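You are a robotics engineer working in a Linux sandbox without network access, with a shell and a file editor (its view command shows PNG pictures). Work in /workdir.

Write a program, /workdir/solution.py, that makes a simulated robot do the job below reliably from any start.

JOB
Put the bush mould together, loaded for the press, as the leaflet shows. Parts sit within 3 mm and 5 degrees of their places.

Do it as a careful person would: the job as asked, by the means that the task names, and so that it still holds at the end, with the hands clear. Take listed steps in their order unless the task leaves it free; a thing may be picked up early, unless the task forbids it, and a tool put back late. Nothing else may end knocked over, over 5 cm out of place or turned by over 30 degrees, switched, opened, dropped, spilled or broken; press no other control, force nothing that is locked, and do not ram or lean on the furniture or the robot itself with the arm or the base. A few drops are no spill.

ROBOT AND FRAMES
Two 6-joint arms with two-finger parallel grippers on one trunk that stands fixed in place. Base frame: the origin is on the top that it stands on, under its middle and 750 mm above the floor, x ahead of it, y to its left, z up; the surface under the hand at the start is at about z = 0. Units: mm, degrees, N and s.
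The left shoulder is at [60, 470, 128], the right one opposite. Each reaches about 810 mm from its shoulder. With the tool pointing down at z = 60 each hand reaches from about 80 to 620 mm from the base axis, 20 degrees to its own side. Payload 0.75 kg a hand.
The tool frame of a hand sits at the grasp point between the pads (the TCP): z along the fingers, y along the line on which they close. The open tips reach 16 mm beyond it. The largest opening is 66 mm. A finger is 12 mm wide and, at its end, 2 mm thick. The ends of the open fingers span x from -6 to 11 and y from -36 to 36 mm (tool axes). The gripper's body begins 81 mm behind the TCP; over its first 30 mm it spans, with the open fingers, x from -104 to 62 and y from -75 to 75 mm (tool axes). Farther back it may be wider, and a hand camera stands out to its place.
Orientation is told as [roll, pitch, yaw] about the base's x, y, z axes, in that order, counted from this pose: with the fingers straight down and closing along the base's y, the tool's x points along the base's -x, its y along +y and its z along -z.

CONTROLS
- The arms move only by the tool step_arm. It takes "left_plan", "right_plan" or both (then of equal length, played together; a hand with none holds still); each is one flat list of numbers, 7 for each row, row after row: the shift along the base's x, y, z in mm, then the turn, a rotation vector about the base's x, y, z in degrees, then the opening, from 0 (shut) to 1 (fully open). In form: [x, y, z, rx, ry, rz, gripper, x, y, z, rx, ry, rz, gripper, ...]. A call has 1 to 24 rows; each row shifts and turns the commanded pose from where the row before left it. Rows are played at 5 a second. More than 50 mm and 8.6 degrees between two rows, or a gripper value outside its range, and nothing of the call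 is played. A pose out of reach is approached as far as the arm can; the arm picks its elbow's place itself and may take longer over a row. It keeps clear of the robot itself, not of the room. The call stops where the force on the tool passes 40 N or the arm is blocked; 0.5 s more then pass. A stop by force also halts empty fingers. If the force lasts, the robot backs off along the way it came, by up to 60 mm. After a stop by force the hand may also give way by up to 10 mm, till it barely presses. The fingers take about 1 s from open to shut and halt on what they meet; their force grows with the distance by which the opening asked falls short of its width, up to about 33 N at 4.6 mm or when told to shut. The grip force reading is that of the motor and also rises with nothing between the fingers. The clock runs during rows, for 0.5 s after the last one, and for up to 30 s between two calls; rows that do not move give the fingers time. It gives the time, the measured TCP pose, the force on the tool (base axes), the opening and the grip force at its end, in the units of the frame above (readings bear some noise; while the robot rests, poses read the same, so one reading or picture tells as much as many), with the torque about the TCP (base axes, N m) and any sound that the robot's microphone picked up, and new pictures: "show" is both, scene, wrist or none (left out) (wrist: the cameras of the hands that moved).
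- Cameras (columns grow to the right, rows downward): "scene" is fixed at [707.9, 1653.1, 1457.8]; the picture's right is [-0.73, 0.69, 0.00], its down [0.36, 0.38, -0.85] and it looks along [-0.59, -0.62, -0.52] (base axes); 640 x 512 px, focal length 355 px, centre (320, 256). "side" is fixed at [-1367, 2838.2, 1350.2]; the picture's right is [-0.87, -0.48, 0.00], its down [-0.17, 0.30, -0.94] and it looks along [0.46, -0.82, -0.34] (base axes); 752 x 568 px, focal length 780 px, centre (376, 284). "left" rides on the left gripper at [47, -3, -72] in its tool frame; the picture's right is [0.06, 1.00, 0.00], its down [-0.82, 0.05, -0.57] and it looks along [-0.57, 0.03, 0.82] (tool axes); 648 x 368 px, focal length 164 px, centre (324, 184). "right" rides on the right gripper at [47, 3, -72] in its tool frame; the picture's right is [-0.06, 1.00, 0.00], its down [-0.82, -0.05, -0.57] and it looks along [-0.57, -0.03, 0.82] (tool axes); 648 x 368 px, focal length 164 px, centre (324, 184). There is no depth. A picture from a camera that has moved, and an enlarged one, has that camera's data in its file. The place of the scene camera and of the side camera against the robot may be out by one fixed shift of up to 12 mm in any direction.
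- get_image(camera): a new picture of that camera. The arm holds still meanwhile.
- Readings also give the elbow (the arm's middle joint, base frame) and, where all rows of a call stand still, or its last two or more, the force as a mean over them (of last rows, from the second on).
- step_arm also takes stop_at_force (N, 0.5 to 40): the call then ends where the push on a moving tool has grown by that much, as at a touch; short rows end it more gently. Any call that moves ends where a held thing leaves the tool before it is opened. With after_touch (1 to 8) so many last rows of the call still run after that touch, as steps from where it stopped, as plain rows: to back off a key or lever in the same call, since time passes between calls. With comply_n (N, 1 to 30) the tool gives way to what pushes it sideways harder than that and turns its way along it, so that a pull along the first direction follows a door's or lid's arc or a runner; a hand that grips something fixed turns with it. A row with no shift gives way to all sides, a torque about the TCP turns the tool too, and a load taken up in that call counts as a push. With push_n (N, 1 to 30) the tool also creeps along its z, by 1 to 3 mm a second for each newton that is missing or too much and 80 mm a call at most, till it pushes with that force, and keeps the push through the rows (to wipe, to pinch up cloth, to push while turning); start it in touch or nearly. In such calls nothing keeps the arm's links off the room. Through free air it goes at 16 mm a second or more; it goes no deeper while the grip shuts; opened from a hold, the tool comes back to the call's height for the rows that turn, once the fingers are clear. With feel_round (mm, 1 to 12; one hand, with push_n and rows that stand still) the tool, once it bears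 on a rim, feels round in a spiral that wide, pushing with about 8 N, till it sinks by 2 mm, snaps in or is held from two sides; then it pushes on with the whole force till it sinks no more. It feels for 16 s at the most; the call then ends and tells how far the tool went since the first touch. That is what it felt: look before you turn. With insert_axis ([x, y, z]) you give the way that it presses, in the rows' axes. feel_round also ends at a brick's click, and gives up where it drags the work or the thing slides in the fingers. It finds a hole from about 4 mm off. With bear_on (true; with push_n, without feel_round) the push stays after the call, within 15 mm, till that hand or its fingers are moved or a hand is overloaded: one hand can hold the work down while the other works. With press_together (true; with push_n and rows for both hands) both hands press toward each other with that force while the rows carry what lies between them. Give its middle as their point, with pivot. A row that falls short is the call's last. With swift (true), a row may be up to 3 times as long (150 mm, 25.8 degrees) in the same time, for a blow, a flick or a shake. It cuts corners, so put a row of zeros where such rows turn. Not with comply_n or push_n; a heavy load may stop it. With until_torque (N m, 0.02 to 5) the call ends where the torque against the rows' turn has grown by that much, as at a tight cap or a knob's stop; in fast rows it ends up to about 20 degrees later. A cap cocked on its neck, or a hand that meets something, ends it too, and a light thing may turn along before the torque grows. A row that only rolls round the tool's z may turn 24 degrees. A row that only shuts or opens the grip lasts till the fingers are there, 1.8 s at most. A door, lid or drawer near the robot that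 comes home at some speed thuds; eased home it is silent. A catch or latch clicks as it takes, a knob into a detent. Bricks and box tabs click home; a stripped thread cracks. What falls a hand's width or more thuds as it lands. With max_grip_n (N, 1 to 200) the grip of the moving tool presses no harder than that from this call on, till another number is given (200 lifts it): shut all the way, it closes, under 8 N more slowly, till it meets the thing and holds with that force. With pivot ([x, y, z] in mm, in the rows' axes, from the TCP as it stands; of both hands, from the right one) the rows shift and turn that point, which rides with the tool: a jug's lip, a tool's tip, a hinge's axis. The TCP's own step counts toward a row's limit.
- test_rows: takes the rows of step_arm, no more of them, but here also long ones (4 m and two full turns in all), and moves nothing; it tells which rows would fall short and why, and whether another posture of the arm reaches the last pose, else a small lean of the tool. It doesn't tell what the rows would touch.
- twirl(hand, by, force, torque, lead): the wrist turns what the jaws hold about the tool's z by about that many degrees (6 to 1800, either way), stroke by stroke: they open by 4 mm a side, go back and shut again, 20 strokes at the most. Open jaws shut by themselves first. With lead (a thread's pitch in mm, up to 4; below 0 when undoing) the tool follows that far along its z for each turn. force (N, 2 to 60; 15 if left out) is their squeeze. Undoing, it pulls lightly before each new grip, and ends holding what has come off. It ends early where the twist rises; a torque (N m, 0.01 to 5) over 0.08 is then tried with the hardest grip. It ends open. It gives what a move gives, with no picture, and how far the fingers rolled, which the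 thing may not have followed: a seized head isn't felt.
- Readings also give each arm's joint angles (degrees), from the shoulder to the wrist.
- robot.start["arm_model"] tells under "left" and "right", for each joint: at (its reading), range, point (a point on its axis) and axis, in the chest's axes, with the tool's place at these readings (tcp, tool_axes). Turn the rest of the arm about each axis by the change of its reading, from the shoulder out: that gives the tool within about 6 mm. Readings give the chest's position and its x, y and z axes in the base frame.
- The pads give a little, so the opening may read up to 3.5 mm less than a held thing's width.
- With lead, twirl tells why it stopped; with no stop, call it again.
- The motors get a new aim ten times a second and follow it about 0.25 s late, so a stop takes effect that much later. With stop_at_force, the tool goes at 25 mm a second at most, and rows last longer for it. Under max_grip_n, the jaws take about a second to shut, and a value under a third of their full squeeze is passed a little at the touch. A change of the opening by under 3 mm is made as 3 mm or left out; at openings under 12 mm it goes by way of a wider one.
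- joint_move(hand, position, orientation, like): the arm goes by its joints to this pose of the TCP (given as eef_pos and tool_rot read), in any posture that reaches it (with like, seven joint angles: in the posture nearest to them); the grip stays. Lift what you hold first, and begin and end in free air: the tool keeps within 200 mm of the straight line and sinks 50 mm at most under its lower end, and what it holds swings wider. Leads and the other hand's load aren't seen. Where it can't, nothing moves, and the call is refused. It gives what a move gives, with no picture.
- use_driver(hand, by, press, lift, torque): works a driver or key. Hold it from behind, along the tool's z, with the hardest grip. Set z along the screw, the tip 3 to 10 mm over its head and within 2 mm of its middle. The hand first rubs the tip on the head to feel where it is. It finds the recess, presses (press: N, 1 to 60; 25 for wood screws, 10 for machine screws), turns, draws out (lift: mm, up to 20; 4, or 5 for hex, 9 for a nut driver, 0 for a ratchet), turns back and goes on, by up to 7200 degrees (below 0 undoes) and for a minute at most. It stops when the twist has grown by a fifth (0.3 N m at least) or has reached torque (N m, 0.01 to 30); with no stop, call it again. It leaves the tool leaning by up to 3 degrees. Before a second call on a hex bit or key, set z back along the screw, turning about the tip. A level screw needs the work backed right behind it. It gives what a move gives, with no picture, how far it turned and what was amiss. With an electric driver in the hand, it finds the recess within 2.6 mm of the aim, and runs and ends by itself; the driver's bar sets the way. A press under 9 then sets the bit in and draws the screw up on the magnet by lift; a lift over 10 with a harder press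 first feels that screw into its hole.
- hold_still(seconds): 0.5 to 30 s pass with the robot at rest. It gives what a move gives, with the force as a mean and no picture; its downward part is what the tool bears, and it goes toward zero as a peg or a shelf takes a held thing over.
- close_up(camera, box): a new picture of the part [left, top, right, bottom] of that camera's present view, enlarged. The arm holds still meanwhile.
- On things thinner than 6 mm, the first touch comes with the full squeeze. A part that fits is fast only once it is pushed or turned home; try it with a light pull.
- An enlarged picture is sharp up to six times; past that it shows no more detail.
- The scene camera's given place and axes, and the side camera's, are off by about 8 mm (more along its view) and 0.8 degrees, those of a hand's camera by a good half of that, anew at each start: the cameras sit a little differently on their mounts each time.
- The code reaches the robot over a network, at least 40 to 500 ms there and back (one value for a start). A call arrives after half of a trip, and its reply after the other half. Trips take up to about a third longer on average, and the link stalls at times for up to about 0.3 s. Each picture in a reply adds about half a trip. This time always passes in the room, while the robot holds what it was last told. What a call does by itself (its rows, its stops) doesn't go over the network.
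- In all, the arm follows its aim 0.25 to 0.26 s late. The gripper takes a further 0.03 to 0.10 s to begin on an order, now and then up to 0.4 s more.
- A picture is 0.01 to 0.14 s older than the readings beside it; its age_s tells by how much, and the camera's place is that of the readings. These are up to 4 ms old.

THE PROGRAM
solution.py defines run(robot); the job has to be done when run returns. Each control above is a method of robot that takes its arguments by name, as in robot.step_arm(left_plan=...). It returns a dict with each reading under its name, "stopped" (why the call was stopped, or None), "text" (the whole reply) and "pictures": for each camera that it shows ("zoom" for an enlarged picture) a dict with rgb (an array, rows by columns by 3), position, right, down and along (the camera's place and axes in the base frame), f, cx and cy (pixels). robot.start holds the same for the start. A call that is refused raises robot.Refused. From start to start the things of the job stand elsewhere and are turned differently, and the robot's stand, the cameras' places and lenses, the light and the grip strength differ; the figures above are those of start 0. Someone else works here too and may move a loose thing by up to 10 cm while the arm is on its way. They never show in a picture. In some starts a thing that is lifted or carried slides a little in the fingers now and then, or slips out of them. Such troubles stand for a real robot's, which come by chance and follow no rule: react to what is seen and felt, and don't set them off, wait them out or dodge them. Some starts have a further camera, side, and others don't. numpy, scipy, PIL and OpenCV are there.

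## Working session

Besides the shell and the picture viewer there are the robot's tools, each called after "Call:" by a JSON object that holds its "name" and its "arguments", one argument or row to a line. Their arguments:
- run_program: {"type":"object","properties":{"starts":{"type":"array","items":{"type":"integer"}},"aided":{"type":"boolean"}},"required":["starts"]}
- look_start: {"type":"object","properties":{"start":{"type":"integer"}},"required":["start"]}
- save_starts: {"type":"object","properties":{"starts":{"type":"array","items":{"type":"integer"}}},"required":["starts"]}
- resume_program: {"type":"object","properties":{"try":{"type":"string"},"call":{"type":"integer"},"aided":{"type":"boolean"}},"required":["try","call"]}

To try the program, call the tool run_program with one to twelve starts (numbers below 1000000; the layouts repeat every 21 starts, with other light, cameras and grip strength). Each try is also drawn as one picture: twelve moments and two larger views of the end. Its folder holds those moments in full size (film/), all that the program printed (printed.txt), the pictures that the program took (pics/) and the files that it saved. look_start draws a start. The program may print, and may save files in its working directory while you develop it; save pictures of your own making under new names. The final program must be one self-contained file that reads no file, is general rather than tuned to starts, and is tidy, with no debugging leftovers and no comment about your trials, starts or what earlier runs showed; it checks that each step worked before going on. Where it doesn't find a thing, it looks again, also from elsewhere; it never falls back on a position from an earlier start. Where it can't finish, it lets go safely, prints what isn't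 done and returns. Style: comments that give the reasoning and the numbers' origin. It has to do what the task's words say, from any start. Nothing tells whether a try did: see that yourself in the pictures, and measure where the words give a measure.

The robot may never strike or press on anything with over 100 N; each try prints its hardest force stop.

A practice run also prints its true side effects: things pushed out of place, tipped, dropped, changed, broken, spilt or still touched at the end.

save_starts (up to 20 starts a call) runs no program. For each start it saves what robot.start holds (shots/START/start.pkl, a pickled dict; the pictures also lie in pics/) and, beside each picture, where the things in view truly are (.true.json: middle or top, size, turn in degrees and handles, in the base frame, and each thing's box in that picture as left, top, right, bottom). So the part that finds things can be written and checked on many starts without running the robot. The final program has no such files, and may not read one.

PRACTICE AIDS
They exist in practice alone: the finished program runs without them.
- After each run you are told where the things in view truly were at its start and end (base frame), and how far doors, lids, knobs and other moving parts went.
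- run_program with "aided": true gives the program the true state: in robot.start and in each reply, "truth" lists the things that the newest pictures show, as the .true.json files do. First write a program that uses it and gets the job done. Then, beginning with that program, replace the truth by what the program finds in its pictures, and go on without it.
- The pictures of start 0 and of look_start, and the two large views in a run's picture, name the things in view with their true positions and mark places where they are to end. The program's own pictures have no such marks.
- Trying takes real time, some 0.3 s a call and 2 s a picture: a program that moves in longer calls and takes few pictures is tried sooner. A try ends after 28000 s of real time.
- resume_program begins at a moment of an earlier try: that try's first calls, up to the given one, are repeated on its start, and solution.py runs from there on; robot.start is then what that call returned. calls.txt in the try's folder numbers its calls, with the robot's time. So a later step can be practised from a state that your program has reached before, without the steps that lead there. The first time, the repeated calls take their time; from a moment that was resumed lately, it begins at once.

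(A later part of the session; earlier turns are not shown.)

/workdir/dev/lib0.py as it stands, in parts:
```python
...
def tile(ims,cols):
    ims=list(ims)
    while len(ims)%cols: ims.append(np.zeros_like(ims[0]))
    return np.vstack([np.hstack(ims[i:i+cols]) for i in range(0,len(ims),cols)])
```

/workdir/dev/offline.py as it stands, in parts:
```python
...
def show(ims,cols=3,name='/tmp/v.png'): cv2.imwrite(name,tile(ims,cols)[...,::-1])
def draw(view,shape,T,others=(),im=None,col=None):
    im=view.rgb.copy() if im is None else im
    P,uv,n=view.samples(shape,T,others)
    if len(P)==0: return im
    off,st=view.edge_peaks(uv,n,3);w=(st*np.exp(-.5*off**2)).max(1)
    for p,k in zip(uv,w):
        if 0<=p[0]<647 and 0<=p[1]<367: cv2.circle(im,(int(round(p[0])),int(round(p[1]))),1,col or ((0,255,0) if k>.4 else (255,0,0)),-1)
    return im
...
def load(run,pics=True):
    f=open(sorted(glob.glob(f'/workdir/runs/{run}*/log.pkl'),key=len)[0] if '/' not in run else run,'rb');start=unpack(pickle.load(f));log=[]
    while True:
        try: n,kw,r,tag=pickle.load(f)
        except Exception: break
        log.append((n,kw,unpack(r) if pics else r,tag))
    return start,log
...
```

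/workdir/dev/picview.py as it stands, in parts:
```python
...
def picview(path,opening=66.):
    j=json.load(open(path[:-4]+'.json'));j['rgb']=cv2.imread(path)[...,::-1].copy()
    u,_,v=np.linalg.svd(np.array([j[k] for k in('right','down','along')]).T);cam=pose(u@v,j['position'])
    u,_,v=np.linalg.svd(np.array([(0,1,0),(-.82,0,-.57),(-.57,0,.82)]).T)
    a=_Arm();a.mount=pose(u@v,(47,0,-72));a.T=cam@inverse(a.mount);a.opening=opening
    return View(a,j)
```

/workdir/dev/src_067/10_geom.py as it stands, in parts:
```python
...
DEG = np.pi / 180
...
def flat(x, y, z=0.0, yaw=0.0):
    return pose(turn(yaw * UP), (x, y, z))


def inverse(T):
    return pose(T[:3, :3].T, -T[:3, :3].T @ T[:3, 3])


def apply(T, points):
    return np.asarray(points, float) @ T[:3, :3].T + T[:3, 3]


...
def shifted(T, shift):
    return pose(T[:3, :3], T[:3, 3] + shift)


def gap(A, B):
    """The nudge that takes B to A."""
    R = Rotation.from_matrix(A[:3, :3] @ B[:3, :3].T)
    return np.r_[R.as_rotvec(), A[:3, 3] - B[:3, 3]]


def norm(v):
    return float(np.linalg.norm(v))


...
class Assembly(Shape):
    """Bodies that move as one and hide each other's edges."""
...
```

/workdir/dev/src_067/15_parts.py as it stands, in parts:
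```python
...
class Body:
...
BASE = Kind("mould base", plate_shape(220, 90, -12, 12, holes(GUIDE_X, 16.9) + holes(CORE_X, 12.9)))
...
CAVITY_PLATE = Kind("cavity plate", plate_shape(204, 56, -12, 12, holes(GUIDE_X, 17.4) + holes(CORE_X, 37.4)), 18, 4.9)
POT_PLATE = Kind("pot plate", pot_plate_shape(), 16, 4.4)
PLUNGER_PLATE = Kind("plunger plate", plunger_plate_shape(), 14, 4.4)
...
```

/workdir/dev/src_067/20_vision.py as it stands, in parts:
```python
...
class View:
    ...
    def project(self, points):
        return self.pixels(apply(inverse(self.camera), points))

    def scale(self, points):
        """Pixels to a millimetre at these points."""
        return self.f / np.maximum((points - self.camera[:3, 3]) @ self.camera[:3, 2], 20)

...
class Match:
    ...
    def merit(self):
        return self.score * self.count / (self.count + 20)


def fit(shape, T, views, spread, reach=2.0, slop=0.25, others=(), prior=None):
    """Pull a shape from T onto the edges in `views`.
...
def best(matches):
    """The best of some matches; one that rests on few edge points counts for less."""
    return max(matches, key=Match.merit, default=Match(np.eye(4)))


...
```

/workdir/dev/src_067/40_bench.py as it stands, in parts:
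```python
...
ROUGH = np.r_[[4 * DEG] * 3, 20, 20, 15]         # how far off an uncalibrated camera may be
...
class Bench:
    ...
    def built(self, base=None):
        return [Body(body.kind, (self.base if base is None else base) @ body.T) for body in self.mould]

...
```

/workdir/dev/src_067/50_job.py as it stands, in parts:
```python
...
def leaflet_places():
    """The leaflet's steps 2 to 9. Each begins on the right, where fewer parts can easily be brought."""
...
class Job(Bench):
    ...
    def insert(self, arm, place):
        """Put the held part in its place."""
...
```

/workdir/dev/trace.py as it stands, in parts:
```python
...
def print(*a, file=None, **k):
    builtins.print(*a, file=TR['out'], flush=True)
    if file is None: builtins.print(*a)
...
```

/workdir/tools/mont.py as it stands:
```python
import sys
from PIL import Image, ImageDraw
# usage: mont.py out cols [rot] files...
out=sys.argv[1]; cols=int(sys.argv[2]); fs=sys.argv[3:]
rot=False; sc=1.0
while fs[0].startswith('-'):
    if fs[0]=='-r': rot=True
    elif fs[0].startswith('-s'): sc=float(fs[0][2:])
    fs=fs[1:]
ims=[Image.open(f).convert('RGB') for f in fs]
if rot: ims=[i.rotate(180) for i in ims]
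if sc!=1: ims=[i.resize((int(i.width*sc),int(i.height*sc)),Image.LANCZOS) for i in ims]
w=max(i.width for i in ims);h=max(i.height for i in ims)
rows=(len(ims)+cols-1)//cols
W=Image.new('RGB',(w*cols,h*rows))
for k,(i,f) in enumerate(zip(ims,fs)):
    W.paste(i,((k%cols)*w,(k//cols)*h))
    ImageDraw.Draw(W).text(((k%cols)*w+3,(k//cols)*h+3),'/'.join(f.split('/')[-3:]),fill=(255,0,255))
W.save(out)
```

```bash
cd /workdir; sed -n '/^TIP/,$p' src/10_geom.py; grep -n "def attitude" -A8 src/10_geom.py; ls runs/067_start508/pics | tail -12; cat runs/067_start508/calls.txt | tail -45 | tr '\n' ';'
```

```text
TIP = np.array([2.9, 0.0, 14.9])    # middle between the fingertips, triangulated from pictures
# A finger's sections as (z, half width, inner y, outer y), y counted from its tip's inner face;
# measured in side views taken by the other hand.
FINGER_SECTIONS = np.array([(16, 6, 0, 2.5), (-4, 12, 1, 11), (-24, 20, 2.5, 21),
                            (-44, 29, 3.5, 25), (-58, 29, 4, 25), (-75, 21, 4, 25)])
FINGER = Solid([(TIP[0] + side * half, y, z) for z, half, inner, outer in FINGER_SECTIONS
                for side in (-1, 1) for y in (inner, outer)])
# Behind the fingers: their rail, the camera, the housing opposite it and the wrist.
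HAND = [cuboid((-35, 25), (-75, 75), (-105, -72)), cuboid((25, 62), (-15, 15), (-110, -65)),
        cuboid((-104, -35), (-25, 25), (-135, -81)), cuboid((-45, 45), (-50, 50), (-240, -105))]


def finger_frames(opening):
    """Where FINGER sits in the tool frame, and its mirror image."""
    return [pose(np.diag([1.0, side, 1.0]), (0, side * opening / 2, 0)) for side in (1, -1)]


def fingertips_shape(opening):
    """The outline of both fingertips as the hand's own camera sees it."""
    shape = Shape(1.0)
    outline = np.array([(-10.66, 2.31, -10), (-2.12, 0, 14.9), (7.92, 0, 14.9),
                        (7.92, 1.52, 14.9), (12.83, 12.71, -10)])
    for frame in finger_frames(opening):
        points = apply(frame, outline)
        for i in (0, 1, 3):
            shape.line(points[i], points[i + 1], -UP, -UP)
    return shape


79:def attitude(yaw, lean):
80-    """Tool axes: the camera looks towards `yaw`, and the fingers lean that way by `lean`."""
81-    return turn(yaw * UP) @ turn([0, -lean, 0]) @ FINGERS_DOWN
82-
83-
84-# ---------------------------------------------------------------- shapes
85-
86-class Solid:
87-    """A convex body as half spaces: for lines of sight and for clearances."""
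569_zoom.json
569_zoom.png
580_right.json
580_right.png
588_right.json
588_right.png
590_right.json
590_right.png
592_right.json
592_right.png
598_zoom.json
598_zoom.png
509 900.0 s step_arm;510 901.3 s step_arm;511 902.5 s step_arm;512 903.8 s step_arm;513 905.2 s step_arm;514 909.6 s step_arm;515 909.8 s close_up;516 913.2 s step_arm;517 913.4 s close_up;518 915.9 s step_arm;519 916.1 s close_up;520 921.8 s step_arm;521 926.9 s step_arm;522 927.0 s close_up;523 929.0 s step_arm;524 930.3 s step_arm;525 931.5 s step_arm;526 932.8 s step_arm;527 934.1 s step_arm;528 935.3 s step_arm;529 936.5 s step_arm;530 938.1 s step_arm;531 943.8 s step_arm;532 945.3 s step_arm;533 945.4 s get_image;534 948.7 s step_arm;535 950.6 s step_arm;536 951.8 s step_arm;537 953.1 s step_arm;538 954.3 s step_arm;539 955.5 s step_arm;540 955.7 s get_image;541 957.0 s step_arm;542 957.1 s get_image;543 958.5 s step_arm;544 958.6 s get_image;545 959.9 s step_arm;546 961.0 s step_arm;547 963.2 s step_arm;548 964.9 s step_arm;549 970.3 s step_arm;550 970.4 s close_up;551 975.3 s step_arm;552 977.0 s step_arm;553 978.6 s step_arm;
```

```bash
cd /workdir; cat dev/picview.py dev/plun.py; cat dev/x_lean.py dev/x_foreign.py dev/tail_resume.py dev/tail_job.py; python3 tools/mont.py /tmp/v.png 3 -s0.66 $(for s in 500 501 502 503 504 505 506 508 509 510 511; do ls runs/067_start$s/pics/*.png | tail -1; done)
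```

```text
# a View from a saved picture and its json (camera as read, not calibrated)
from offline import *
import json
class _Arm:
    opening=66.;q=np.zeros(6)
    def tool(s,q=None): return s.T
def picview(path,opening=66.):
    j=json.load(open(path[:-4]+'.json'));j['rgb']=cv2.imread(path)[...,::-1].copy()
    u,_,v=np.linalg.svd(np.array([j[k] for k in('right','down','along')]).T);cam=pose(u@v,j['position'])
    u,_,v=np.linalg.svd(np.array([(0,1,0),(-.82,0,-.57),(-.57,0,.82)]).T)
    a=_Arm();a.mount=pose(u@v,(47,0,-72));a.T=cam@inverse(a.mount);a.opening=opening
    return View(a,j)
from st import *
import sys
from multiprocessing import Pool
def one(run):
    try:
        cs=calls_of(run); job=job_at(run,cs[-1])
        if job.to_do[0].kind is not PLUNGER_PLATE: return run+' -'
        V=views_between(run,job,cs[-1],99999)
        out=run
        pl=job.to_do[0]; members=list(job.mould)
        for v,final in ((V[-2],0),(V[-1],1)):
            part=Body(PLUNGER_PLATE, job.base@pl.T) if final else Body(PLUNGER_PLATE, v.tool@grasp(Body(PLUNGER_PLATE,np.eye(4)),0,0)[1].T)
            B=job.look_at_mould(v,members,part)
            bodies=job.built(B)+[part]
            sp=np.r_[[0.3*DEG]*3,2,2,0.5]
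            m=fit(BASE.shape,B,[v],sp,2,0.25,bodies[1:])
            out+=' | base-asm %s %.2f/%d'%((m.T-B)[:3,3].round(1),m.merit(),m.count)
            if final:
                for b in bodies[1:]:
                    if is_plate(b.kind):
                        T0=B@pl.T if b is part else b.T
                        k=fit(b.shape,T0,[v],sp,2,0.25,[o for o in bodies if o is not b])
                        d=(inverse(m.T)@k.T)[:2,3]
                        out+=' %s %s'%(b.kind.name[:3],(m.T[:2,:2]@d).round(1))
                out+=' = %.1f'%norm(d)
        return out
    except Exception as e: return run+' '+repr(e)
if __name__=='__main__':
    with Pool(4) as p:
        for r in p.imap(one,sys.argv[1:]): print(r)
# injected: pot and plunger plates are shoved off their places, verify brings them back
def _truth(s):
    r = TR['robot'].get_image(camera='scene'); t = r['truth']; t = t['things'] if isinstance(t, dict) else t
    b = [x for x in t if x['name'] == 'mould base'][0]; B = flat(*b['centre'][:2], 0, yaw_of(s.base))
    _say('TRUE', ' '.join('%s(%.1f %.1f)%s' % (x['name'][:3], *apply(inverse(B), x['centre'])[:2], x['tilt'] or '') for x in t if ('plate' in x['name'] or x['name'] in ('guide pin', 'rubber charge')) and abs(apply(inverse(B), x['centre'])[1]) < 20))
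_verify2, _shove2 = Job.verify, Job.shove
def _sh(s, pl, d):
    n = len(TR['robot'].log); _shove2(s, pl, d)
    _say('SHOVED', s.active and s.active.name, (s.base[:3, :3].T @ d).round(1), len(TR['robot'].log) - n, 'calls')
Job.shove = _sh
def _v(s, pl, *a):
    _verify2(s, pl, *a)
    if a or not is_plate(pl.kind): return
    _truth(s)
    for x in TARGETS:
        _say('INJECT', x); s.shove(Body(pl.kind, s.base @ pl.body.T), x * s.base[:3, 0]); _truth(s)
        _verify2(s, pl); _truth(s)
Job.verify = _v
# the state comes from another try of the same start: take the arms from the readings and look again
_ls = load_state
def load_state(robot, d):
    s = _ls(robot, d)
    for a in s.arms:
        a.read(robot.start); a.held = None; a.grip = MAX_OPENING; a.reset_aim()
    s.active = min(s.arms, key=lambda a: abs(a.tool()[1, 3])); s.forget(); s.to_do[0].fetched = False
    return s
def _one(s):
    s.persist(s.fill, 5, s.to_do[0])
    raise Trouble('the test ends after one place')
Job.assemble = _one
def run(robot):
    robot = TR['robot'] = Recorder(robot); TR['t0'] = time.time()
    import base64
    st = robot.start

    if st.get('time_s', 99) > 1:
        states = [pickle.loads(base64.b64decode(s)) for s in STATES]
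        if 'left_joint angles' in st:
            state = min(states, key=lambda d: sum(norm(a['q'] / DEG - np.array(st[a['name'] + '_joint angles'])[JOINTS]) for a in d['arms']))
        else: state = states[0]
        job = load_state(robot, state)
        Job.__new__ = lambda cls, *a: job
        Job.__init__ = lambda s, r: None
        Job.calibrate = lambda s: None
    try: _run(robot)
    except Exception: print(traceback.format_exc()[-700:])
    _say('end')
_run = run
def run(robot):
    robot = TR['robot'] = Recorder(robot); TR['t0'] = time.time()
    try: _run(robot)
    except Exception: print(traceback.format_exc()[-700:])
    _say('end')
```

View /tmp/v.png

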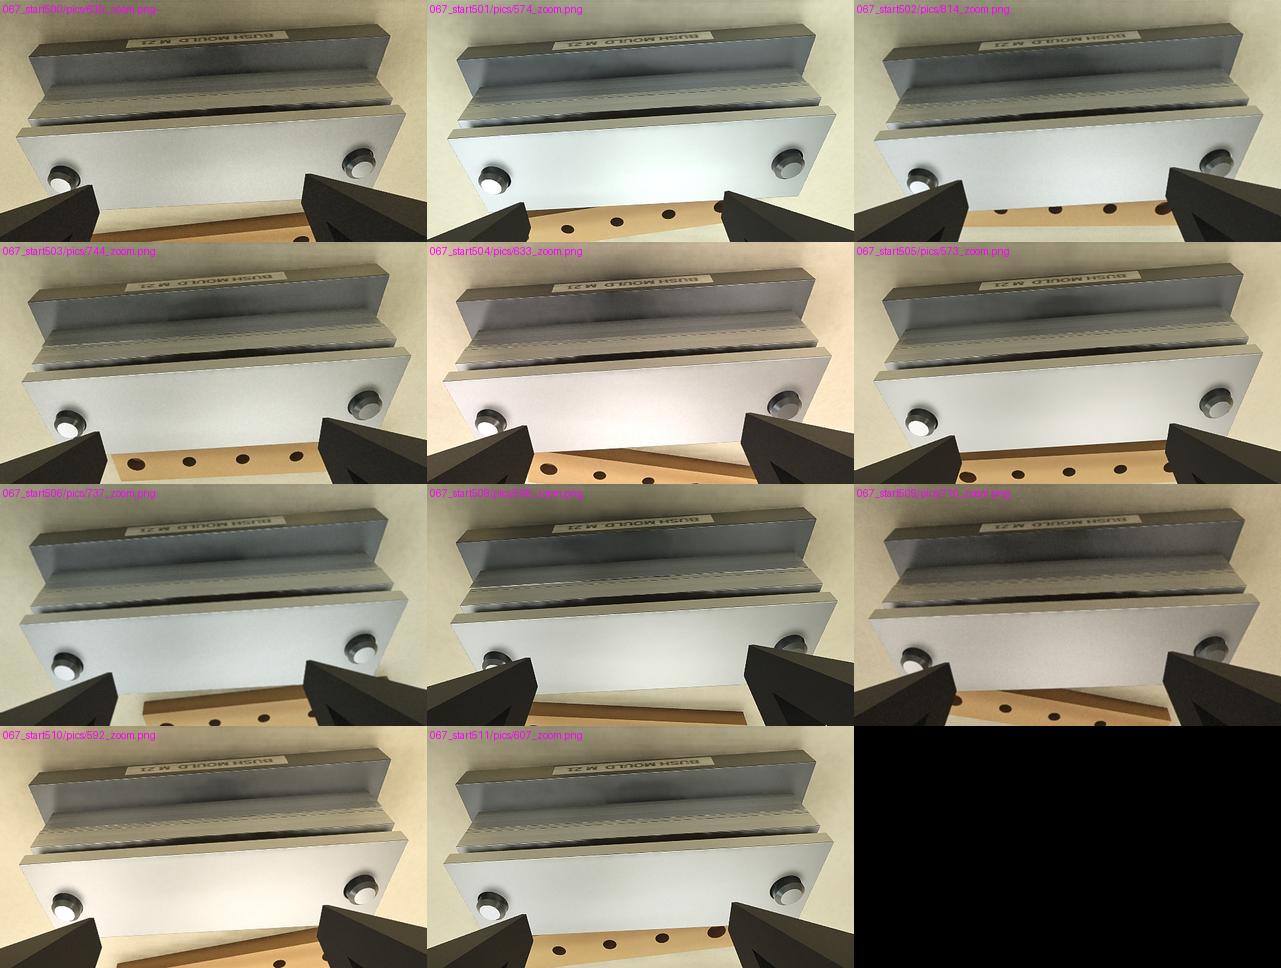

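```bash
cd /workdir; for r in 056_start52 057_start40 058_start36; do echo == $r; grep "TRUE\|SHOVED\|SITS pl\|CHARGES" runs/$r/trace.txt | cut -c13-190 | sed -n '/CHARGES/,$p' | tail -17; done
cat > dev/an50.py <<'E'
from picview import *
TRUE={500:(272,-2,-93,2.0,-.9),501:(310,-5,-88,0,0),502:(271,-75,-86,-1,.1),503:(310,-57,-90,-1,0),504:(268,-50,-80,1,-.2),505:(290,-30,-90,0,0),506:(297,-41,-95,0,0),508:(242,5,-84,-1.9,1.2),509:(253,15,-80,1.2,.8),510:(301,-14,-95,0,0),511:(300,21,-92,0,0)}
pl=leaflet_places(); ims=[]
for s,(x,y,yaw,px,py) in TRUE.items():
    v=picview(sorted(glob.glob('/workdir/runs/067_start%d/pics/*.png'%s))[-1])
    B=flat(x,y,12,yaw*DEG); members=[Body(BASE,np.eye(4))]+[Body(p.kind,p.T) for p in pl]
    A=Assembly(members)
    m=best(fit(A,shifted(B,(a,b,c)),[v],ROUGH,r) for r in (3,6) for a in (0,10,-10) for b in (0,10,-10) for c in (0,))
    B=m.T; built=lambda B:[Body(b.kind,B@b.T) for b in members]
    mb=fit(BASE.shape,B,[v],np.r_[0.3*DEG,0.3*DEG,DEG,5,5,1],2,.25,built(B)[1:]); B=mb.T
    out='%d asm %.2f base %.2f'%(s,m.merit(),mb.merit()); im=draw(v,BASE.shape,B,built(B)[1:])
    bodies=built(B)
    for b in bodies[::-1]:
        if b.kind in (CAVITY_PLATE,POT_PLATE,PLUNGER_PLATE):
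            o=[k for k in bodies if k is not b]
            k=best(fit(b.shape,b.T@flat(dx,0),[v],np.r_[.4*DEG,.4*DEG,2.5*DEG,2.5,2.5,.5],1.5,.25,o) for dx in (0,2.5,-2.5))
            out+=' | %s %s %.2f/%d'%(b.kind.name[:3],gap(inverse(B)@k.T,inverse(B)@b.T)[3:].round(1),k.merit(),k.count); b.T=k.T
            if b.kind is POT_PLATE: im=draw(v,b.shape,k.T,o,im)
    print(out,'true pot',px,py); ims.append(im)
show(ims[:2]+ims[7:9],2)
E
cd dev; python3 an50.py
```

```text
== 056_start52
   CHARGES [([-0.4, -0.2], -0.2)] true [([27.7, -0.4], -0.4)]
   CHARGES [([-0.3, -0.2], -0.3), ([-0.6, -0.1], 0.1)] true [([27.7, -0.4], -0.4), ([-28.6, 0.2], -0.4)]
   SITS plunger plate [-0.3 -0.1  0. ] deg [ 0.1  0.1 -0.2] mm home 0.68 raised 0.69
 TRUE gui(-85.9 0.7) gui(85.9 -0.7) cav(-1.2 0.8) pot(0.0 0.0) rub(27.7 -0.4) rub(-28.6 0.2)
 SHOVED left [ 3. -0.  0.] 14 calls
 TRUE gui(-84.9 0.9)2 gui(87.9 -0.3)2 cav(1.0 0.2) pot(2.0 0.4) rub(29.6 -0.0) rub(-26.7 0.6)
   SITS plunger plate [-0.9 -0.1 -0.3] deg [ 2.6 -0.  -0.4] mm home 0.81 raised 0.84
 SHOVED right [-1.9 -0.   0. ] 8 calls
   SITS plunger plate [-0.3  0.  -0.1] deg [-0.4  0.1 -0.1] mm home 0.68 raised 0.68
 TRUE gui(-85.9 0.7) gui(85.9 -0.7) cav(1.0 0.2) pot(0.0 0.0) rub(27.7 -0.4) rub(-28.6 0.2)
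 SHOVED right [-3.  0.  0.] 13 calls
 TRUE gui(-87.9 0.3)3 gui(84.7 0.0)3 cav(-1.2 0.8) pot(-2.2 0.6) rub(25.5 0.1) rub(-31.8 0.6)
   SITS plunger plate [-0.2  0.  -0. ] deg [-2.4  0.2 -0.1] mm home 0.68 raised 0.68
 SHOVED left [1.7 0.  0. ] 11 calls
   SITS plunger plate [-0.9  0.  -0.1] deg [-0.2 -0.2 -0.4] mm home 0.82 raised 0.85
 TRUE gui(-85.9 0.7) gui(85.7 0.2) cav(0.0 0.0) pot(0.0 0.0) rub(26.7 -0.6) rub(-30.6 -0.2)
== 057_start40
   CHARGES [([0.1, -0.1], 0.0)] true [([28.1, 0.1], 0.2)]
   CHARGES [([0.2, -0.1], 0.1), ([-0.5, -0.6], 0.2)] true [([-29.1, -1.1], 0.2), ([28.1, 0.1], 0.2)]
   SITS plunger plate [-0.6  0.2  0.1] deg [ 0.3  0.2 -0.5] mm home 0.86 raised 0.87
 TRUE gui(-86.2 -0.3) gui(86.2 0.3) cav(0.0 0.0) pot(0.0 0.0) rub(-29.1 -1.1) rub(28.1 0.1)
 SHOVED left [ 3. -0.  0.] 10 calls
 TRUE gui(-84.2 -0.4)2 gui(87.2 0.2)2 cav(1.0 -0.1) pot(2.0 -0.1) rub(-27.1 -1.2) rub(30.1 -0.0)
   SITS plunger plate [-0.6  0.1  0. ] deg [ 2.1  0.2 -0.5] mm home 0.86 raised 0.88
 SHOVED right [-1.4  0.   0. ] 10 calls
   SITS plunger plate [-0.7  0.2  0.1] deg [-1.1  0.  -0.5] mm home 0.86 raised 0.88
 TRUE gui(-86.2 -0.3)1 gui(86.2 0.3)1 cav(1.0 -0.1) pot(0.0 0.0) rub(-29.1 -1.1) rub(28.1 0.1)
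 SHOVED right [-3.  0.  0.] 18 calls
 TRUE gui(-87.3 -1.2)3 gui(85.2 0.3)3 cav(0.0 0.0) pot(-2.1 -0.9) rub(-31.1 -0.9) rub(26.0 -0.7)
   SITS plunger plate [-0.6  0.2  0.2] deg [-2.5 -0.  -0.4] mm home 0.86 raised 0.87
 SHOVED left [ 1.8 -0.   0. ] 9 calls
   SITS plunger plate [-0.6  0.2  0.2] deg [-0.3 -0.  -0.5] mm home 0.86 raised 0.88
 TRUE gui(-86.2 -0.3)1 gui(86.2 0.3)1 cav(0.0 0.0) pot(-1.1 -0.9) rub(-30.1 -1.0) rub(28.1 0.1)
== 058_start36
   CHARGES [([0.0, -0.7], 0.2)] true [([29.0, -0.6], 0.8)]
   CHARGES [([0.1, -0.7], 0.0), ([-1.3, -0.6], 0.3)] true [([-29.1, -1.4], 0.8), ([29.0, -0.6], 0.8)]
   SITS plunger plate [-0.5  0.1  0.2] deg [ 1.1 -0.1 -0.5] mm home 0.88 raised 0.89
 TRUE gui(-86.1 -0.3)1 gui(86.2 1.3)1 cav(0.1 1.0) pot(1.0 -0.1) rub(-31.1 -0.3) rub(27.1 0.5)
 SHOVED left [ 3. -0.  0.] 14 calls
 TRUE gui(-84.1 -0.4)3 gui(87.2 1.2)3 cav(1.1 0.9) pot(2.0 -0.1) rub(-30.1 -0.3) rub(28.1 0.5)
   SITS plunger plate [-0.6  0.1  0.1] deg [ 2.6  0.3 -0.5] mm home 0.86 raised 0.87
 SHOVED right [-1.9  0.   0. ] 10 calls
   SITS plunger plate [-0.5  0.1  0.2] deg [ 0.1  0.1 -0.6] mm home 0.88 raised 0.89
 TRUE gui(-85.1 -0.3) gui(86.2 1.3) cav(1.1 0.9) pot(1.0 -0.1) rub(-32.1 -0.2) rub(26.1 0.6)
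 SHOVED right [-3.  0.  0.] 18 calls
 TRUE gui(-88.2 -1.1)3 gui(84.2 1.4)3 cav(-0.9 1.1) pot(-2.0 0.1) rub(-35.1 -0.1) rub(23.1 0.7)
   SITS plunger plate [-0.5  0.1  0.3] deg [-2.8  0.1 -0.6] mm home 0.88 raised 0.89
 SHOVED left [2.1 0.  0. ] 11 calls
   SITS plunger plate [-0.6  0.1  0.1] deg [-0.1  0.2 -0.4] mm home 0.87 raised 0.88
 TRUE gui(-86.1 -0.3) gui(85.2 1.3) cav(-0.9 1.1) pot(-1.0 0.1) rub(-33.1 -0.2) rub(26.1 0.6)
500 asm 0.32 base 0.69 | plu [ 0.5  0.9 -0.9] 0.76/233 | pot [ 0.7  0.2 -0.4] 0.63/150 | cav [ 0.  -0.  -0.1] 0.60/152 true pot 2.0 -0.9
501 asm 0.66 base 0.75 | plu [-0.1  0.3 -0.6] 0.86/238 | pot [ 0.1 -0.4 -0.1] 0.68/150 | cav [ 0.3 -0.2 -0.1] 0.63/152 true pot 0 0
502 asm 0.69 base 0.67 | plu [-0.   0.5 -0.4] 0.85/240 | pot [-0.5  0.4 -0.1] 0.57/150 | cav [-0.1  0.4  0.1] 0.59/152 true pot -1 0.1
503 asm 0.65 base 0.61 | plu [-0.6  0.7 -0.4] 0.86/240 | pot [-0.6  0.1 -0. ] 0.60/150 | cav [-0.2  0.2 -0. ] 0.59/152 true pot -1 0
504 asm 0.55 base 0.51 | plu [ 3.3  0.5 -0.1] 0.68/222 | pot [-0.5 -0.1  0.2] 0.55/150 | cav [-1.5  0.1 -0.1] 0.54/127 true pot 1 -0.2
505 asm 0.70 base 0.74 | plu [ 0.4  0.4 -0.5] 0.87/242 | pot [ 0.2 -0.  -0.2] 0.63/150 | cav [0.1 0.  0. ] 0.59/152 true pot 0 0
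506 asm 0.27 base 0.04 | plu [ 1.5 -0.  -0.2] 0.08/227 | pot [ 2.9 -1.5  0.1] 0.59/134 | cav [ 2.4  0.8 -0.1] 0.17/73 true pot 0 0
508 asm 0.63 base 0.59 | plu [-0.7  0.9 -0.4] 0.82/237 | pot [-0.4  0.5 -0. ] 0.62/150 | cav [0.1 0.3 0.2] 0.58/152 true pot -1.9 1.2
509 asm 0.63 base 0.58 | plu [ 0.1  0.4 -0.5] 0.82/237 | pot [ 0.2  0.4 -0.1] 0.58/150 | cav [ 0.1  0.4 -0.1] 0.56/152 true pot 1.2 0.8
510 asm 0.66 base 0.73 | plu [ 0.6  0.2 -0.6] 0.84/251 | pot [ 0.7 -0.  -0.1] 0.59/150 | cav [-0.6 -0.2  0.1] 0.58/152 true pot 0 0
511 asm 0.69 base 0.75 | plu [ 0.6  0.1 -0.5] 0.85/236 | pot [ 0.5  0.4 -0. ] 0.62/150 | cav [0.5 0.3 0.2] 0.52/152 true pot 0 0
```

```bash
cd /workdir; sed -n '/CHARGES.*),/,/INJECT/p' runs/058_start36/trace.txt | cut -c1-150 | head -40; grep -l "SITS plunger" runs/*/trace.txt | wc -l;  for f in $(grep -l "SITS plunger" runs/0[3-6]*/trace.txt); do echo $(basename $(dirname $f)) $(grep "SITS pot" $f | tail -1 | sed 's/.*deg//; s/mm.*//') $(grep CHARGES $f | tail -1 | sed 's/.*CHARGES//; s/true.*//') $(grep -m1 "SITS plunger" $f | sed 's/.*deg//; s/mm.*//'); done
```

```text
[ 154  481s]   CHARGES [([0.1, -0.7], 0.0), ([-1.3, -0.6], 0.3)] true [([-29.1, -1.4], 0.8), ([29.0, -0.6], 0.8)]
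[ 154  481s] PLAN plunger plate 0.0 right from [ 383. -291.] ease 21.0/21.0 lean 0 
[ 157  490s]   look [ 0.2 -0.1  0.1] deg [ 1.   1.5 -1. ] mm #18 merits 0.80/163
[ 159  492s]     step off 0.57 z 41.8 [0.1 0.2 0.2] deg [-0.3 -0.5 -2. ] mm F [-1.5  0.   2.3] 
[ 160  493s]     step off 0.57 z 40.7 [-0.   0.2  0.1] deg [-0.5  0.1 -0. ] mm F [ 0.  -0.7  1.9] 
[ 162  495s]     step off 1.97 z 23.7 [-0.1 -0.4  0.1] deg [1.6 0.9 1.6] mm F [0.1 0.2 2.5] 
[ 163  496s]     step off 0.55 z 21.4 [-0.2 -0.2 -0.4] deg [ 0.5  0.2 -0.7] mm F [-0.9  0.6  1.6] 
[ 164  498s]   picked: opening 55.6 off [-0.3 -0.2 -0.4] deg [ 0.1  0.  -0.9] mm
[ 167  506s]   in hand [ 0. -0. -0.] deg [ 0.1 -0.2 -0.8] mm
[ 167  507s]   aim: base [0.  0.1 0.3] deg [ 0.4  0.3 -0.3] mm #19 merits 0.78/155 0.73/430 [ 82.  24.  69.   3.  86. -12.]
[ 170  514s]     step off 1.39 z 108.5 [ 0.2 -0.4  0.3] deg [-1.   0.7 -0.5] mm F [ 0.5  0.2 -0.9] 
[ 171  515s]     step off 0.50 z 104.3 [ 0.1 -0.7 -0. ] deg [ 0.2  0.  -1.6] mm F [ 1.1  1.5 -2. ] 
[ 172  517s]     step off 0.53 z 102.3 [ 0.  -0.7 -0. ] deg [ 0.2 -0.3  1.4] mm F [ 0.   1.5 -2. ] (0,)
[ 173  519s]     step off 0.36 z 101.3 [ 0.  -0.7  0. ] deg [-0.  -0.2  1.4] mm F [1.4 2.3 0.4] (np.int64(0),)
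[ 174  527s]     step off 0.27 z 100.9 [ 0.1 -0.8 -0. ] deg [-0.2  0.2  2.2] mm F [1.3 2.2 0.4] (np.int64(0),)
[ 175  537s]     step off 0.95 z 93.7 [-0.6 -0.4  0. ] deg [-1.  -0.2 -4.8] mm F [-0.8 -2.9 -3.1] (np.int64(4),)
[ 175  537s]   enter: True
[ 176  538s]   in hand [ 0.  -0.1  0.1] deg [ 0.1 -0.   0.2] mm
[ 177  548s]     slide z 87.1 [-0.  -0.   0.2] deg [-0.   0.2  2.2] mm F [-0.6  2.2 -1.6] (0,)
[ 178  549s]   in hand [-0.  -0.1  0. ] deg [-0.1  0.   0. ] mm
[ 179  558s]     slide z 86.5 [-0.  -0.   0.1] deg [-0.   0.1  1.5] mm F [ 0.3  3.5 -0.8] (0,)
[ 180  559s]   in hand [ 0. -0.  0.] deg [-0.1  0.  -0. ] mm
[ 181  568s]     slide z 84.6 [-0.2  0.1  0. ] deg [-0.2 -0.3 -0.4] mm F [-2.  -2.1  1.9] (4,)
[ 181  568s]   lower: True [-0.2  0.1  0. ] deg [-0.7 -0.4 -0.4] mm F [-2.  -2.1  1.9]
[ 181  568s]   thread: True #22 merits 0.78/155 0.78/155 0.78/155
[ 186  586s]   SITS plunger plate [-0.5  0.1  0.2] deg [ 1.1 -0.1 -0.5] mm home 0.88 raised 0.89
[ 186  586s]        #23 merits 0.62/482 0.64/178 0.88/221
[ 187  587s] TRUE gui(-86.1 -0.3)1 gui(86.2 1.3)1 cav(0.1 1.0) pot(1.0 -0.1) rub(-31.1 -0.3) rub(27.1 0.5)
[ 187  587s] INJECT 3.0
43
043_start116 [-0. 0.1 -0.1] [([-0.3, 0.0], -0.3), ([-0.5, 0.3], -0.2)] [-0.4 -0.1 6.1]
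044_start125 [ 0.1 -0.2 -0.6] [([0.4, -0.5], -0.3), ([-0.3, 1.1], -0.4)] [-0.6 -1.6 13.6]
045_start116 [-0.1 -0.1 -0.1] [([-0.3, 0.0], 0.4), ([-0.3, 0.4], 0.7)] [-1.1 0.1 -0. ]
048_start116 [([0.7, -1.3], 0.1), ([-0.6, -1.2], 0.1)] [0.4 0.7 0.3]
049_start125 [-0.4 -0.1 -0.7] [([1.0, 0.1], -0.2), ([-0.9, 0.7], 0.4)] [ 0.2 0.2 -0.4]
054_start34 [ 0.3 0.8 -0.9]
055_start34 [ 1.1 -0.6 -0.7]
056_start52 [ 0.3 0.4 -0.8] [([-0.3, -0.2], -0.3), ([-0.6, -0.1], 0.1)] [ 0.1 0.1 -0.2]
057_start40 [-0.1 -0.1 -0.8] [([0.2, -0.1], 0.1), ([-0.5, -0.6], 0.2)] [ 0.3 0.2 -0.5]
058_start36 [ 0.4 0.3 -0.9] [([0.1, -0.7], 0.0), ([-1.3, -0.6], 0.3)] [ 1.1 -0.1 -0.5]
059_start125 [-0.1 0.4 -0.8] [([0.7, 0.1], -0.1), ([0.1, 0.1], -0.7)] [ 0.3 0.3 -0.6]
059_start213 [ 0. -0.3 -0.8] [([0.5, 0.4], -0.0), ([-1.7, -0.1], 0.1)] [ 0. -0. -0.5]
059_start219 [ 0.4 -0.5 -0.9] [([-0.3, 0.7], 0.4), ([-1.4, 0.8], 0.2)] [ 0.8 -0.4 -0.5]
059_start223 [ 0.6 -0.1 -1. ] [([-0.7, -0.2], 0.2), ([-0.7, -1.1], -0.4)] [ 1.9 -0.4 -0.6]
059_start224 [ 0.9 -0.3 -0.7] [([0.0, -0.1], 0.1), ([-1.2, 0.3], 0.4)] [ 1.4 -0.2 -0.2]
059_start300 [-1.1 0. -1. ] [([0.5, 0.8], 0.2), ([-0.2, 0.7], -0.0)] [-2.1 1.1 -0.4]
062_start401 [ 0. -0.4 -0.9] [([-0.2, 0.4], 0.9), ([0.1, -0.7], -0.1)] [ 0.8 -0.2 -0.3]
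062_start422 [-0.1 0.7 -0.8] [([-0.0, -1.6], -0.4), ([-0.7, 0.0], -0.1)] [-0.5 1.1 -0.3]
```

```bash
cd /workdir/dev; cat > an51.py <<'E'
# from logs with truth: how pot and charges moved while the plunger went on
from offline import *
import multiprocessing as mp
def one(f):
    try: log=load(f,False)[1]
    except Exception as e: return None
    seq=[]
    for i,(n,kw,r,tag) in enumerate(log):
        t=r.get('truth')
        if t is None or not r.get('pictures'): continue
        t=t['things'] if isinstance(t,dict) else t
        b=[x for x in t if x['name']=='mould base']; p=[x for x in t if x['name']=='pot plate' and x['centre'][2]==58]
        c=[x for x in t if x['name']=='rubber charge' and 57<=x['centre'][2]<=59]; u=[x for x in t if x['name']=='plunger plate' and x['centre'][2]>70]
        if b and p and len(c)==2:
            B=inverse(flat(*b[0]['centre'][:2],0,(b[0]['yaw'] if b[0]['yaw']<0 else b[0]['yaw']-180)*DEG))
            C=np.array(sorted([apply(B,x['centre'])[:2].tolist() for x in c]))-[(-28.5,0),(28.5,0)]
            seq.append((i,apply(B,p[0]['centre'])[:2],C,apply(B,u[0]['centre']) if u else None, n, kw.get('camera')))
    return f.split('/')[-2],seq,len(log)
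if __name__=='__main__':
    with mp.Pool(2) as P: R=[r for r in P.map(one,sorted(glob.glob('/workdir/runs/0[2-6]*/log.pkl')),1) if r and r[1]]
    pickle.dump(R,open('/tmp/an51.pkl','wb'))
    for n,seq,L in R: print(n,len(seq),L,[(s[0],None if s[3] is None else int(s[3][2])) for s in seq[-7:]])
E
time python3 an51.py
```

```text
020_start1 4 510 [(481, None), (484, None), (493, None), (506, None)]
020_start12 4 545 [(514, None), (517, None), (527, 156), (541, 75)]
020_start14 4 527 [(498, None), (501, None), (511, None), (523, None)]
020_start3 5 555 [(521, None), (524, None), (527, None), (537, None), (551, None)]
020_start7 4 561 [(526, None), (529, None), (538, None), (557, None)]
020_start8 5 509 [(477, None), (479, None), (483, None), (492, None), (505, None)]
023_start0 4 553 [(519, None), (523, None), (533, 154), (549, 75)]
023_start11 4 508 [(480, None), (483, None), (492, None), (504, None)]
023_start15 4 508 [(477, None), (480, None), (489, None), (504, None)]
023_start17 4 513 [(481, None), (485, None), (494, None), (509, None)]
023_start18 4 514 [(484, None), (488, None), (497, None), (510, None)]
023_start6 4 568 [(531, None), (534, None), (544, None), (564, None)]
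023_start9 4 495 [(466, None), (469, None), (478, None), (491, None)]
024_start4 4 169 [(138, None), (142, None), (152, None), (165, None)]
025_start21 4 519 [(487, None), (492, None), (501, 149), (515, 75)]
025_start22 4 552 [(522, None), (526, None), (535, None), (548, None)]
025_start23 4 537 [(504, None), (508, None), (517, None), (533, None)]
025_start25 4 575 [(545, None), (548, None), (557, None), (571, None)]
025_start26 4 514 [(483, None), (486, None), (495, None), (510, None)]
025_start27 5 565 [(526, None), (531, None), (535, None), (545, None), (561, None)]
025_start30 4 545 [(515, None), (519, None), (528, None), (541, None)]
025_start32 4 507 [(473, None), (476, None), (485, None), (503, None)]
026_start31 4 283 [(253, None), (256, None), (266, None), (279, None)]
027_start34 4 497 [(467, None), (470, None), (481, None), (493, None)]
027_start36 4 508 [(474, None), (477, None), (486, None), (504, None)]
027_start37 4 582 [(550, None), (554, None), (563, None), (578, None)]
027_start38 4 516 [(486, None), (490, None), (500, None), (512, None)]
027_start39 4 536 [(506, None), (510, None), (519, None), (532, None)]
027_start40 4 540 [(511, None), (514, None), (523, None), (536, None)]
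027_start52 4 508 [(476, None), (479, None), (488, None), (504, None)]
032_start18 64 437 [(394, None), (405, None), (407, None), (421, None), (423, None), (434, None), (436, None)]
033_start18 48 426 [(374, None), (376, None), (378, None), (402, None), (404, None), (423, None), (425, None)]
034_start18 40 309 [(266, None), (268, None), (270, None), (289, None), (291, None), (306, None), (308, None)]
035_start16 38 282 [(248, None), (250, None), (252, None), (263, None), (265, None), (279, None), (281, None)]
045_start116 8 314 [(274, None), (277, None), (280, None), (289, 142), (299, 78), (300, 78), (310, 74)]
048_start116 11 127 [(98, None), (110, None), (111, None), (113, None), (115, None), (117, None), (123, None)]
049_start125 35 388 [(353, None), (355, None), (358, None), (360, None), (369, None), (378, None), (384, None)]
054_start34 11 65 [(46, 74), (49, 74), (51, 74), (54, 74), (56, 74), (59, 74), (62, 74)]
055_start34 28 252 [(185, 74), (206, 74), (207, 74), (227, 74), (228, 74), (248, 74), (249, 74)]
056_start52 17 247 [(200, None), (211, None), (212, None), (226, None), (229, None), (243, None), (244, None)]
057_start40 18 274 [(221, None), (234, None), (235, None), (254, None), (257, None), (269, None), (270, None)]
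058_start36 18 258 [(204, None), (217, None), (218, None), (237, None), (240, None), (254, None), (255, None)]
real	0m2.900s
user	0m3.461s
sys	0m1.161s
```

```bash
cd /workdir/dev; python3 - <<'E'
import pickle,numpy as np
np.set_printoptions(precision=1,suppress=True,linewidth=200,sign=' ')
R=pickle.load(open('/tmp/an51.pkl','rb')); A=[]
for n,seq,L in R:
    if n[:3] in('020','023','024','025','026','027'):
        a,b=seq[-2],seq[-1]
        rel=(b[2]-b[1])-(a[2]-a[1])
        A.append(np.r_[a[1],b[1],rel.mean(0),(a[2]-a[1]).ravel(),b[2].ravel()])
        print('%-12s pot %s -> %s  slide %s  in pot %s  end %s'%(n,a[1],b[1],rel.ravel(),(a[2]-a[1]).ravel(),np.linalg.norm(b[2],axis=1)))
A=np.array(A); print(np.sqrt((A**2).mean(0)).round(2).tolist())
E
```

```text
020_start1   pot [ 1. -1.] -> [ 1. -1.]  slide [ 0.  0.  0.  0.]  in pot [ 0.5  1.   0.5  0. ]  end [ 1.5  1.8]
020_start12  pot [ 1. -2.] -> [ 0. -1.]  slide [ 0.  0.  1.  0.]  in pot [-1.5  1.  -0.5  1. ]  end [ 1.5  0.5]
020_start14  pot [ 1.  1.] -> [ 1.  0.]  slide [ 0.  0.  1.  1.]  in pot [-0.5  0.  -0.5  0. ]  end [ 0.5  1.8]
020_start3   pot [ 0.2  1. ] -> [ 1.2  0.8]  slide [-1.2 -0.8 -1.   0.2]  in pot [ 0.1 -0.1 -0.1  0.1]  end [ 0.1  1.1]
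020_start7   pot [-0.9 -2. ] -> [-1. -1.]  slide [ 0. -1.  0.  0.]  in pot [ 0.4  1.   0.5  0. ]  end [ 1.1  1.1]
020_start8   pot [ 0.  0.] -> [ 0.  0.]  slide [ 0.  0.  0.  1.]  in pot [ 0.5  0.   0.5  0. ]  end [ 0.5  1.1]
023_start0   pot [ 0.6 -2.1] -> [ 0.8 -1.2]  slide [-0.2 -1.   0.   0. ]  in pot [-0.8  1.1 -0.9  1.2]  end [ 1.1  0.1]
023_start11  pot [ 0.1 -1. ] -> [ 0.1 -1. ]  slide [ 0.  0.  0.  0.]  in pot [ 0.2  0.6  0.5  1.5]  end [ 0.6  0.9]
023_start15  pot [ 0.  0.] -> [ 0.  0.]  slide [ 0.  0.  0.  0.]  in pot [ 1.5  0.9  0.6 -0. ]  end [ 1.7  0.6]
023_start17  pot [ 0.1 -1. ] -> [ 0.1 -1. ]  slide [ 0.  0.  0.  0.]  in pot [ 0.4  0.5  1.5  0.6]  end [ 0.7  1.6]
023_start18  pot [-1.  0.] -> [-1.  0.]  slide [ 0.  0.  1. -0.]  in pot [ 1.5 -0.1 -0.5  0. ]  end [ 0.5  0.5]
023_start6   pot [ 1.1 -0.9] -> [ 0.  0.]  slide [ 1.1 -0.9  1.1 -0.9]  in pot [-0.7  1.5 -0.5  1.4]  end [ 0.6  0.8]
023_start9   pot [ 1.8 -1.3] -> [ 1.  -0.1]  slide [-0.   0.   1.  -0.1]  in pot [-0.8  0.1 -0.1  1.1]  end [ 0.2  2.1]
024_start4   pot [ 1.  -0.1] -> [ 1.  -0.1]  slide [ 0.   0.   0.1  1. ]  in pot [ 0.3 -0.1 -0.3  0.1]  end [ 1.3  1.2]
025_start21  pot [-2.   0.3] -> [-1.   0.2]  slide [-1.   0.2 -1.2 -0.8]  in pot [ 0.1 -0.1  1.1  0.9]  end [ 1.9  1.1]
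025_start22  pot [ 1.  0.] -> [ 1.  0.]  slide [ 0.  0. -1.  1.]  in pot [-0.5  0.   0.5 -1. ]  end [ 0.5  0.5]
025_start23  pot [-0.1  1. ] -> [ 0.  0.]  slide [-0.1  1.   0.   0. ]  in pot [ 1.4 -0.4 -0.3 -0.5]  end [ 1.5  0.6]
025_start25  pot [ 1.  -0.1] -> [ 1.  -0.1]  slide [ 0.1  1.   0.   0. ]  in pot [ 0.3 -0.1 -0.4 -0.9]  end [ 1.7  1.2]
025_start26  pot [ 1.  -0.2] -> [ 1.  -0.2]  slide [ 0.  0.  0.  0.]  in pot [-0.9  0.1  0.1  1. ]  end [ 0.1  1.4]
025_start27  pot [-0.9 -1.1] -> [ 0.1 -1. ]  slide [-1.1  0.9 -0.1  1. ]  in pot [ 0.4 -0.4  0.7 -0.5]  end [ 0.8  0.8]
025_start30  pot [ 2.  -0.3] -> [ 2.  -0.3]  slide [ 0.  0.  0.  0.]  in pot [ 0.2 -0.1 -0.2  0.1]  end [ 2.2  1.8]
025_start32  pot [ 1.   0.1] -> [ 1.   0.1]  slide [ 0.  0.  0.  0.]  in pot [-0.8  0.4 -1.3  0.3]  end [ 0.6  0.6]
026_start31  pot [ 1.2 -0.8] -> [ 2.2 -0.6]  slide [ 0.  0.  0.  0.]  in pot [-0.1  0.  -0.1  0.9]  end [ 2.1  2.1]
027_start34  pot [ 1.1 -0.9] -> [ 1.1 -0.9]  slide [ 0.   0.   1.1 -0.9]  in pot [ 0.4  1.5 -1.5  1.4]  end [ 1.5  0.7]
027_start36  pot [ 0.  0.] -> [ 0.  0.]  slide [ 0.   0.   0.1  1. ]  in pot [-0.6  0.  -0.6 -2. ]  end [ 0.6  1.1]
027_start37  pot [ 1.  -0.1] -> [ 1.  -0.1]  slide [ 0.  0.  0.  0.]  in pot [-0.6  1.  -1.3  0.2]  end [ 1.   0.3]
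027_start38  pot [ 1.   0.1] -> [ 1.   0.1]  slide [ 0.  0.  0.  0.]  in pot [-0.6  0.5 -0.4 -0.5]  end [ 0.7  0.7]
027_start39  pot [ 1. -0.] -> [ 1. -0.]  slide [ 0.  0.  0.  0.]  in pot [-1.5  0.  -0.5  0. ]  end [ 0.5  0.5]
027_start40  pot [ 0. -0.] -> [ 0. -0.]  slide [-0.1 -1.  -0.1 -1. ]  in pot [-0.6 -1.  -1.4  1.1]  end [ 2.1  1.4]
027_start52  pot [ 1.   0.2] -> [ 1.   0.2]  slide [ 0.   0.  -0.2  1. ]  in pot [-1.1 -0.2 -0.8 -0.3]  end [ 0.1  0.9]
[1.0, 0.9, 0.94, 0.56, 0.42, 0.43, 0.79, 0.66, 0.75, 0.84, 1.01, 0.61, 0.96, 0.64]
```

```bash
cd /workdir/dev; sed -i "s#runs/0\[25\]\[35-9\]_\*/states#runs/0[25][35-9]_*/log.pkl#" an52.py; time python3 an52.py
```

```text
025_start21   516 side -1 pot [-0.9  0.3  0.3] 0.66  true [-1.   0.2]  plunger [-0.6  0.1 -0.4]
025_start22   549 side -1 pot [ 1.1 -0.1  0.3] 0.63  true [1. 0.]  plunger [ 1.4 -0.2 -0.2]
025_start23   534 side -1 pot [ 0.4 -0.1  0.2] 0.57  true [ 0. -0.]  plunger [ 0.7 -0.4  0.1]
025_start25   572 side -1 pot [ 1.2 -0.7  0.3] 0.67  true [ 1.  -0.1]  plunger [ 1.6 -0.9 -0.4]
025_start26   511 side -1 pot [ 0.7 -0.3  0.3] 0.65  true [ 1.  -0.2]  plunger [ 0.9 -0.1 -0.3]
025_start27   562 side -1 pot [-0.  -0.7  0.3] 0.59  true [ 0.1 -1. ]  plunger [-0.8  0.3 -0.3]
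025_start30   542 side -1 pot [ 1.5 -0.2  0.3] 0.71  true [ 2.  -0.3]  plunger [ 1.5 -0.3 -0.4]
025_start32   504 side -1 pot [0.7 0.2 0.2] 0.55  true [1.  0.1]  plunger [ 1.1 -0.  -0.4]
027_start34   494 side -1 pot [ 1.2 -1.   0.3] 0.63  true [ 1.  -0.9]  plunger [ 1.7 -1.  -0.4]
027_start36   505 side -1 pot [ 0.3 -0.2  0.2] 0.66  true [0. 0.]  plunger [-0.1  0.4 -0.3]
027_start37   579 side -1 pot [ 0.7 -0.6  0.2] 0.66  true [ 1.  -0.1]  plunger [ 0.8 -0.3 -0.4]
027_start38   513 side -1 pot [ 1.  -0.1  0.2] 0.66  true [1.  0.1]  plunger [ 1.3  0.1 -0.3]
027_start39   533 side -1 pot [ 0.6 -0.   0.3] 0.67  true [ 1. -0.]  plunger [ 0.1  0.4 -0.3]
027_start40   537 side -1 pot [0.2 0.2 0.3] 0.61  true [0. 0.]  plunger [ 0.2  0.7 -0.3]
027_start52   505 side -1 pot [0.6 0.2 0. ] 0.58  true [1.  0.2]  plunger [ 0.6  0.8 -0.2]
056_start52   182 side -1 pot [ 0.5  0.1 -0.1] 0.70  true [0. 0.]  plunger [ 0.1  0.1 -0.2]
056_start52   201 side -1 pot [ 2.1 -0.  -0.1] 0.65  true [2.  0.4]  plunger [ 2.6 -0.  -0.4]
056_start52   212 side -1 pot [ 0.3  0.1 -0.1] 0.68  true [0. 0.]  plunger [-0.4  0.1 -0.1]
056_start52   230 side -1 pot [-1.8  0.1 -0.2] 0.66  true [-2.2  0.6]  plunger [-2.4  0.2 -0.1]
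056_start52   244 side -1 pot [-0.3 -0.  -0.2] 0.67  true [0. 0.]  plunger [-0.2 -0.2 -0.4]
057_start40   207 side -1 pot [-0.1 -0.2 -0. ] 0.56  true [0. 0.]  plunger [ 0.3  0.2 -0.5]
057_start40   222 side -1 pot [ 1.4 -0.1  0. ] 0.60  true [ 2.  -0.1]  plunger [ 2.1  0.2 -0.5]
057_start40   235 side -1 pot [-0.7 -0.3 -0.1] 0.58  true [0. 0.]  plunger [-1.1  0.  -0.5]
057_start40   258 side -1 pot [-2.1 -0.3 -0.1] 0.59  true [-2.1 -0.9]  plunger [-2.5 -0.  -0.4]
057_start40   270 side -1 pot [-1.  -0.3 -0. ] 0.58  true [-1.1 -0.9]  plunger [-0.3 -0.  -0.5]
058_start36   186 side -1 pot [ 0.6 -0.4  0. ] 0.66  true [ 1.  -0.1]  plunger [ 1.1 -0.1 -0.5]
058_start36   205 side -1 pot [ 2.  -0.1 -0.1] 0.68  true [ 2.  -0.1]  plunger [ 2.6  0.3 -0.5]
058_start36   218 side -1 pot [ 0.6 -0.2 -0.1] 0.66  true [ 1.  -0.1]  plunger [ 0.1  0.1 -0.6]
058_start36   241 side -1 pot [-2.1 -0.2 -0. ] 0.66  true [-2.   0.1]  plunger [-2.8  0.1 -0.6]
058_start36   255 side -1 pot [-0.7 -0.  -0.1] 0.69  true [-1.   0.1]  plunger [-0.1  0.2 -0.4]
059_start213  528 side -1 pot [-0.1 -0.5 -0.1] 0.63  true None  plunger [ 0.  -0.  -0.5]
059_start219  587 side -1 pot [ 0.3 -0.3 -0. ] 0.69  true None  plunger [ 0.8 -0.4 -0.5]
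059_start223  533 side -1 pot [ 1.4 -0.3 -0.1] 0.69  true None  plunger [ 1.9 -0.4 -0.6]
059_start224  552 side -1 pot [ 0.7 -0.1  0.1] 0.52  true None  plunger [ 1.4 -0.2 -0.2]
059_start300  544 side -1 pot [-1.3  0.4 -0.2] 0.61  true None  plunger [-2.1  1.1 -0.4]
[-0.06 -0.06  0.32 -0.1 ] [0.31 0.28 1.15 0.36]
real	0m19.789s
user	0m36.620s
sys	0m1.318s
```

```bash
cd /workdir; python3 - <<'E'
import glob,cv2,json,numpy as np,sys
sys.path.insert(0,'dev')
from picview import *
best_=[]
for f in sorted(glob.glob('/workdir/runs/067_start507/pics/*.png'))[-70:]:
    v=picview(f); uv=v.project(np.array([[377,58,9.]]))[0]
    if 40<uv[0]<608 and 40<uv[1]<328: best_.append((v.scale(np.array([377,58,9.])),f,uv))
best_.sort(key=lambda t:-t[0]); ims=[]
for s,f,uv in best_[:6]:
    im=cv2.imread(f); im=cv2.getRectSubPix(im,(200,200),tuple(map(float,uv))); ims.append(cv2.resize(im,None,fx=2,fy=2,interpolation=cv2.INTER_CUBIC)); print(s,f)
cv2.imwrite('/tmp/v.png',tile(ims[:3],3))
E
ls runs | grep -i "start\(3\|24\|213\|402\|423\)$"
```

```text
1.5072024873553866 /workdir/runs/067_start507/pics/754_zoom.png
1.349031906306419 /workdir/runs/067_start507/pics/742_zoom.png
1.3419472076943681 /workdir/runs/067_start507/pics/821_zoom.png
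1.3140508498095536 /workdir/runs/067_start507/pics/793_zoom.png
1.3049741223000118 /workdir/runs/067_start507/pics/808_zoom.png
1.2884965542398814 /workdir/runs/067_start507/pics/838_zoom.png
005_start3
006_start3
010_start3
013_start3
014_start3
020_start3
025_start24
050_start213
059_start213
060_start402
061_start423
```

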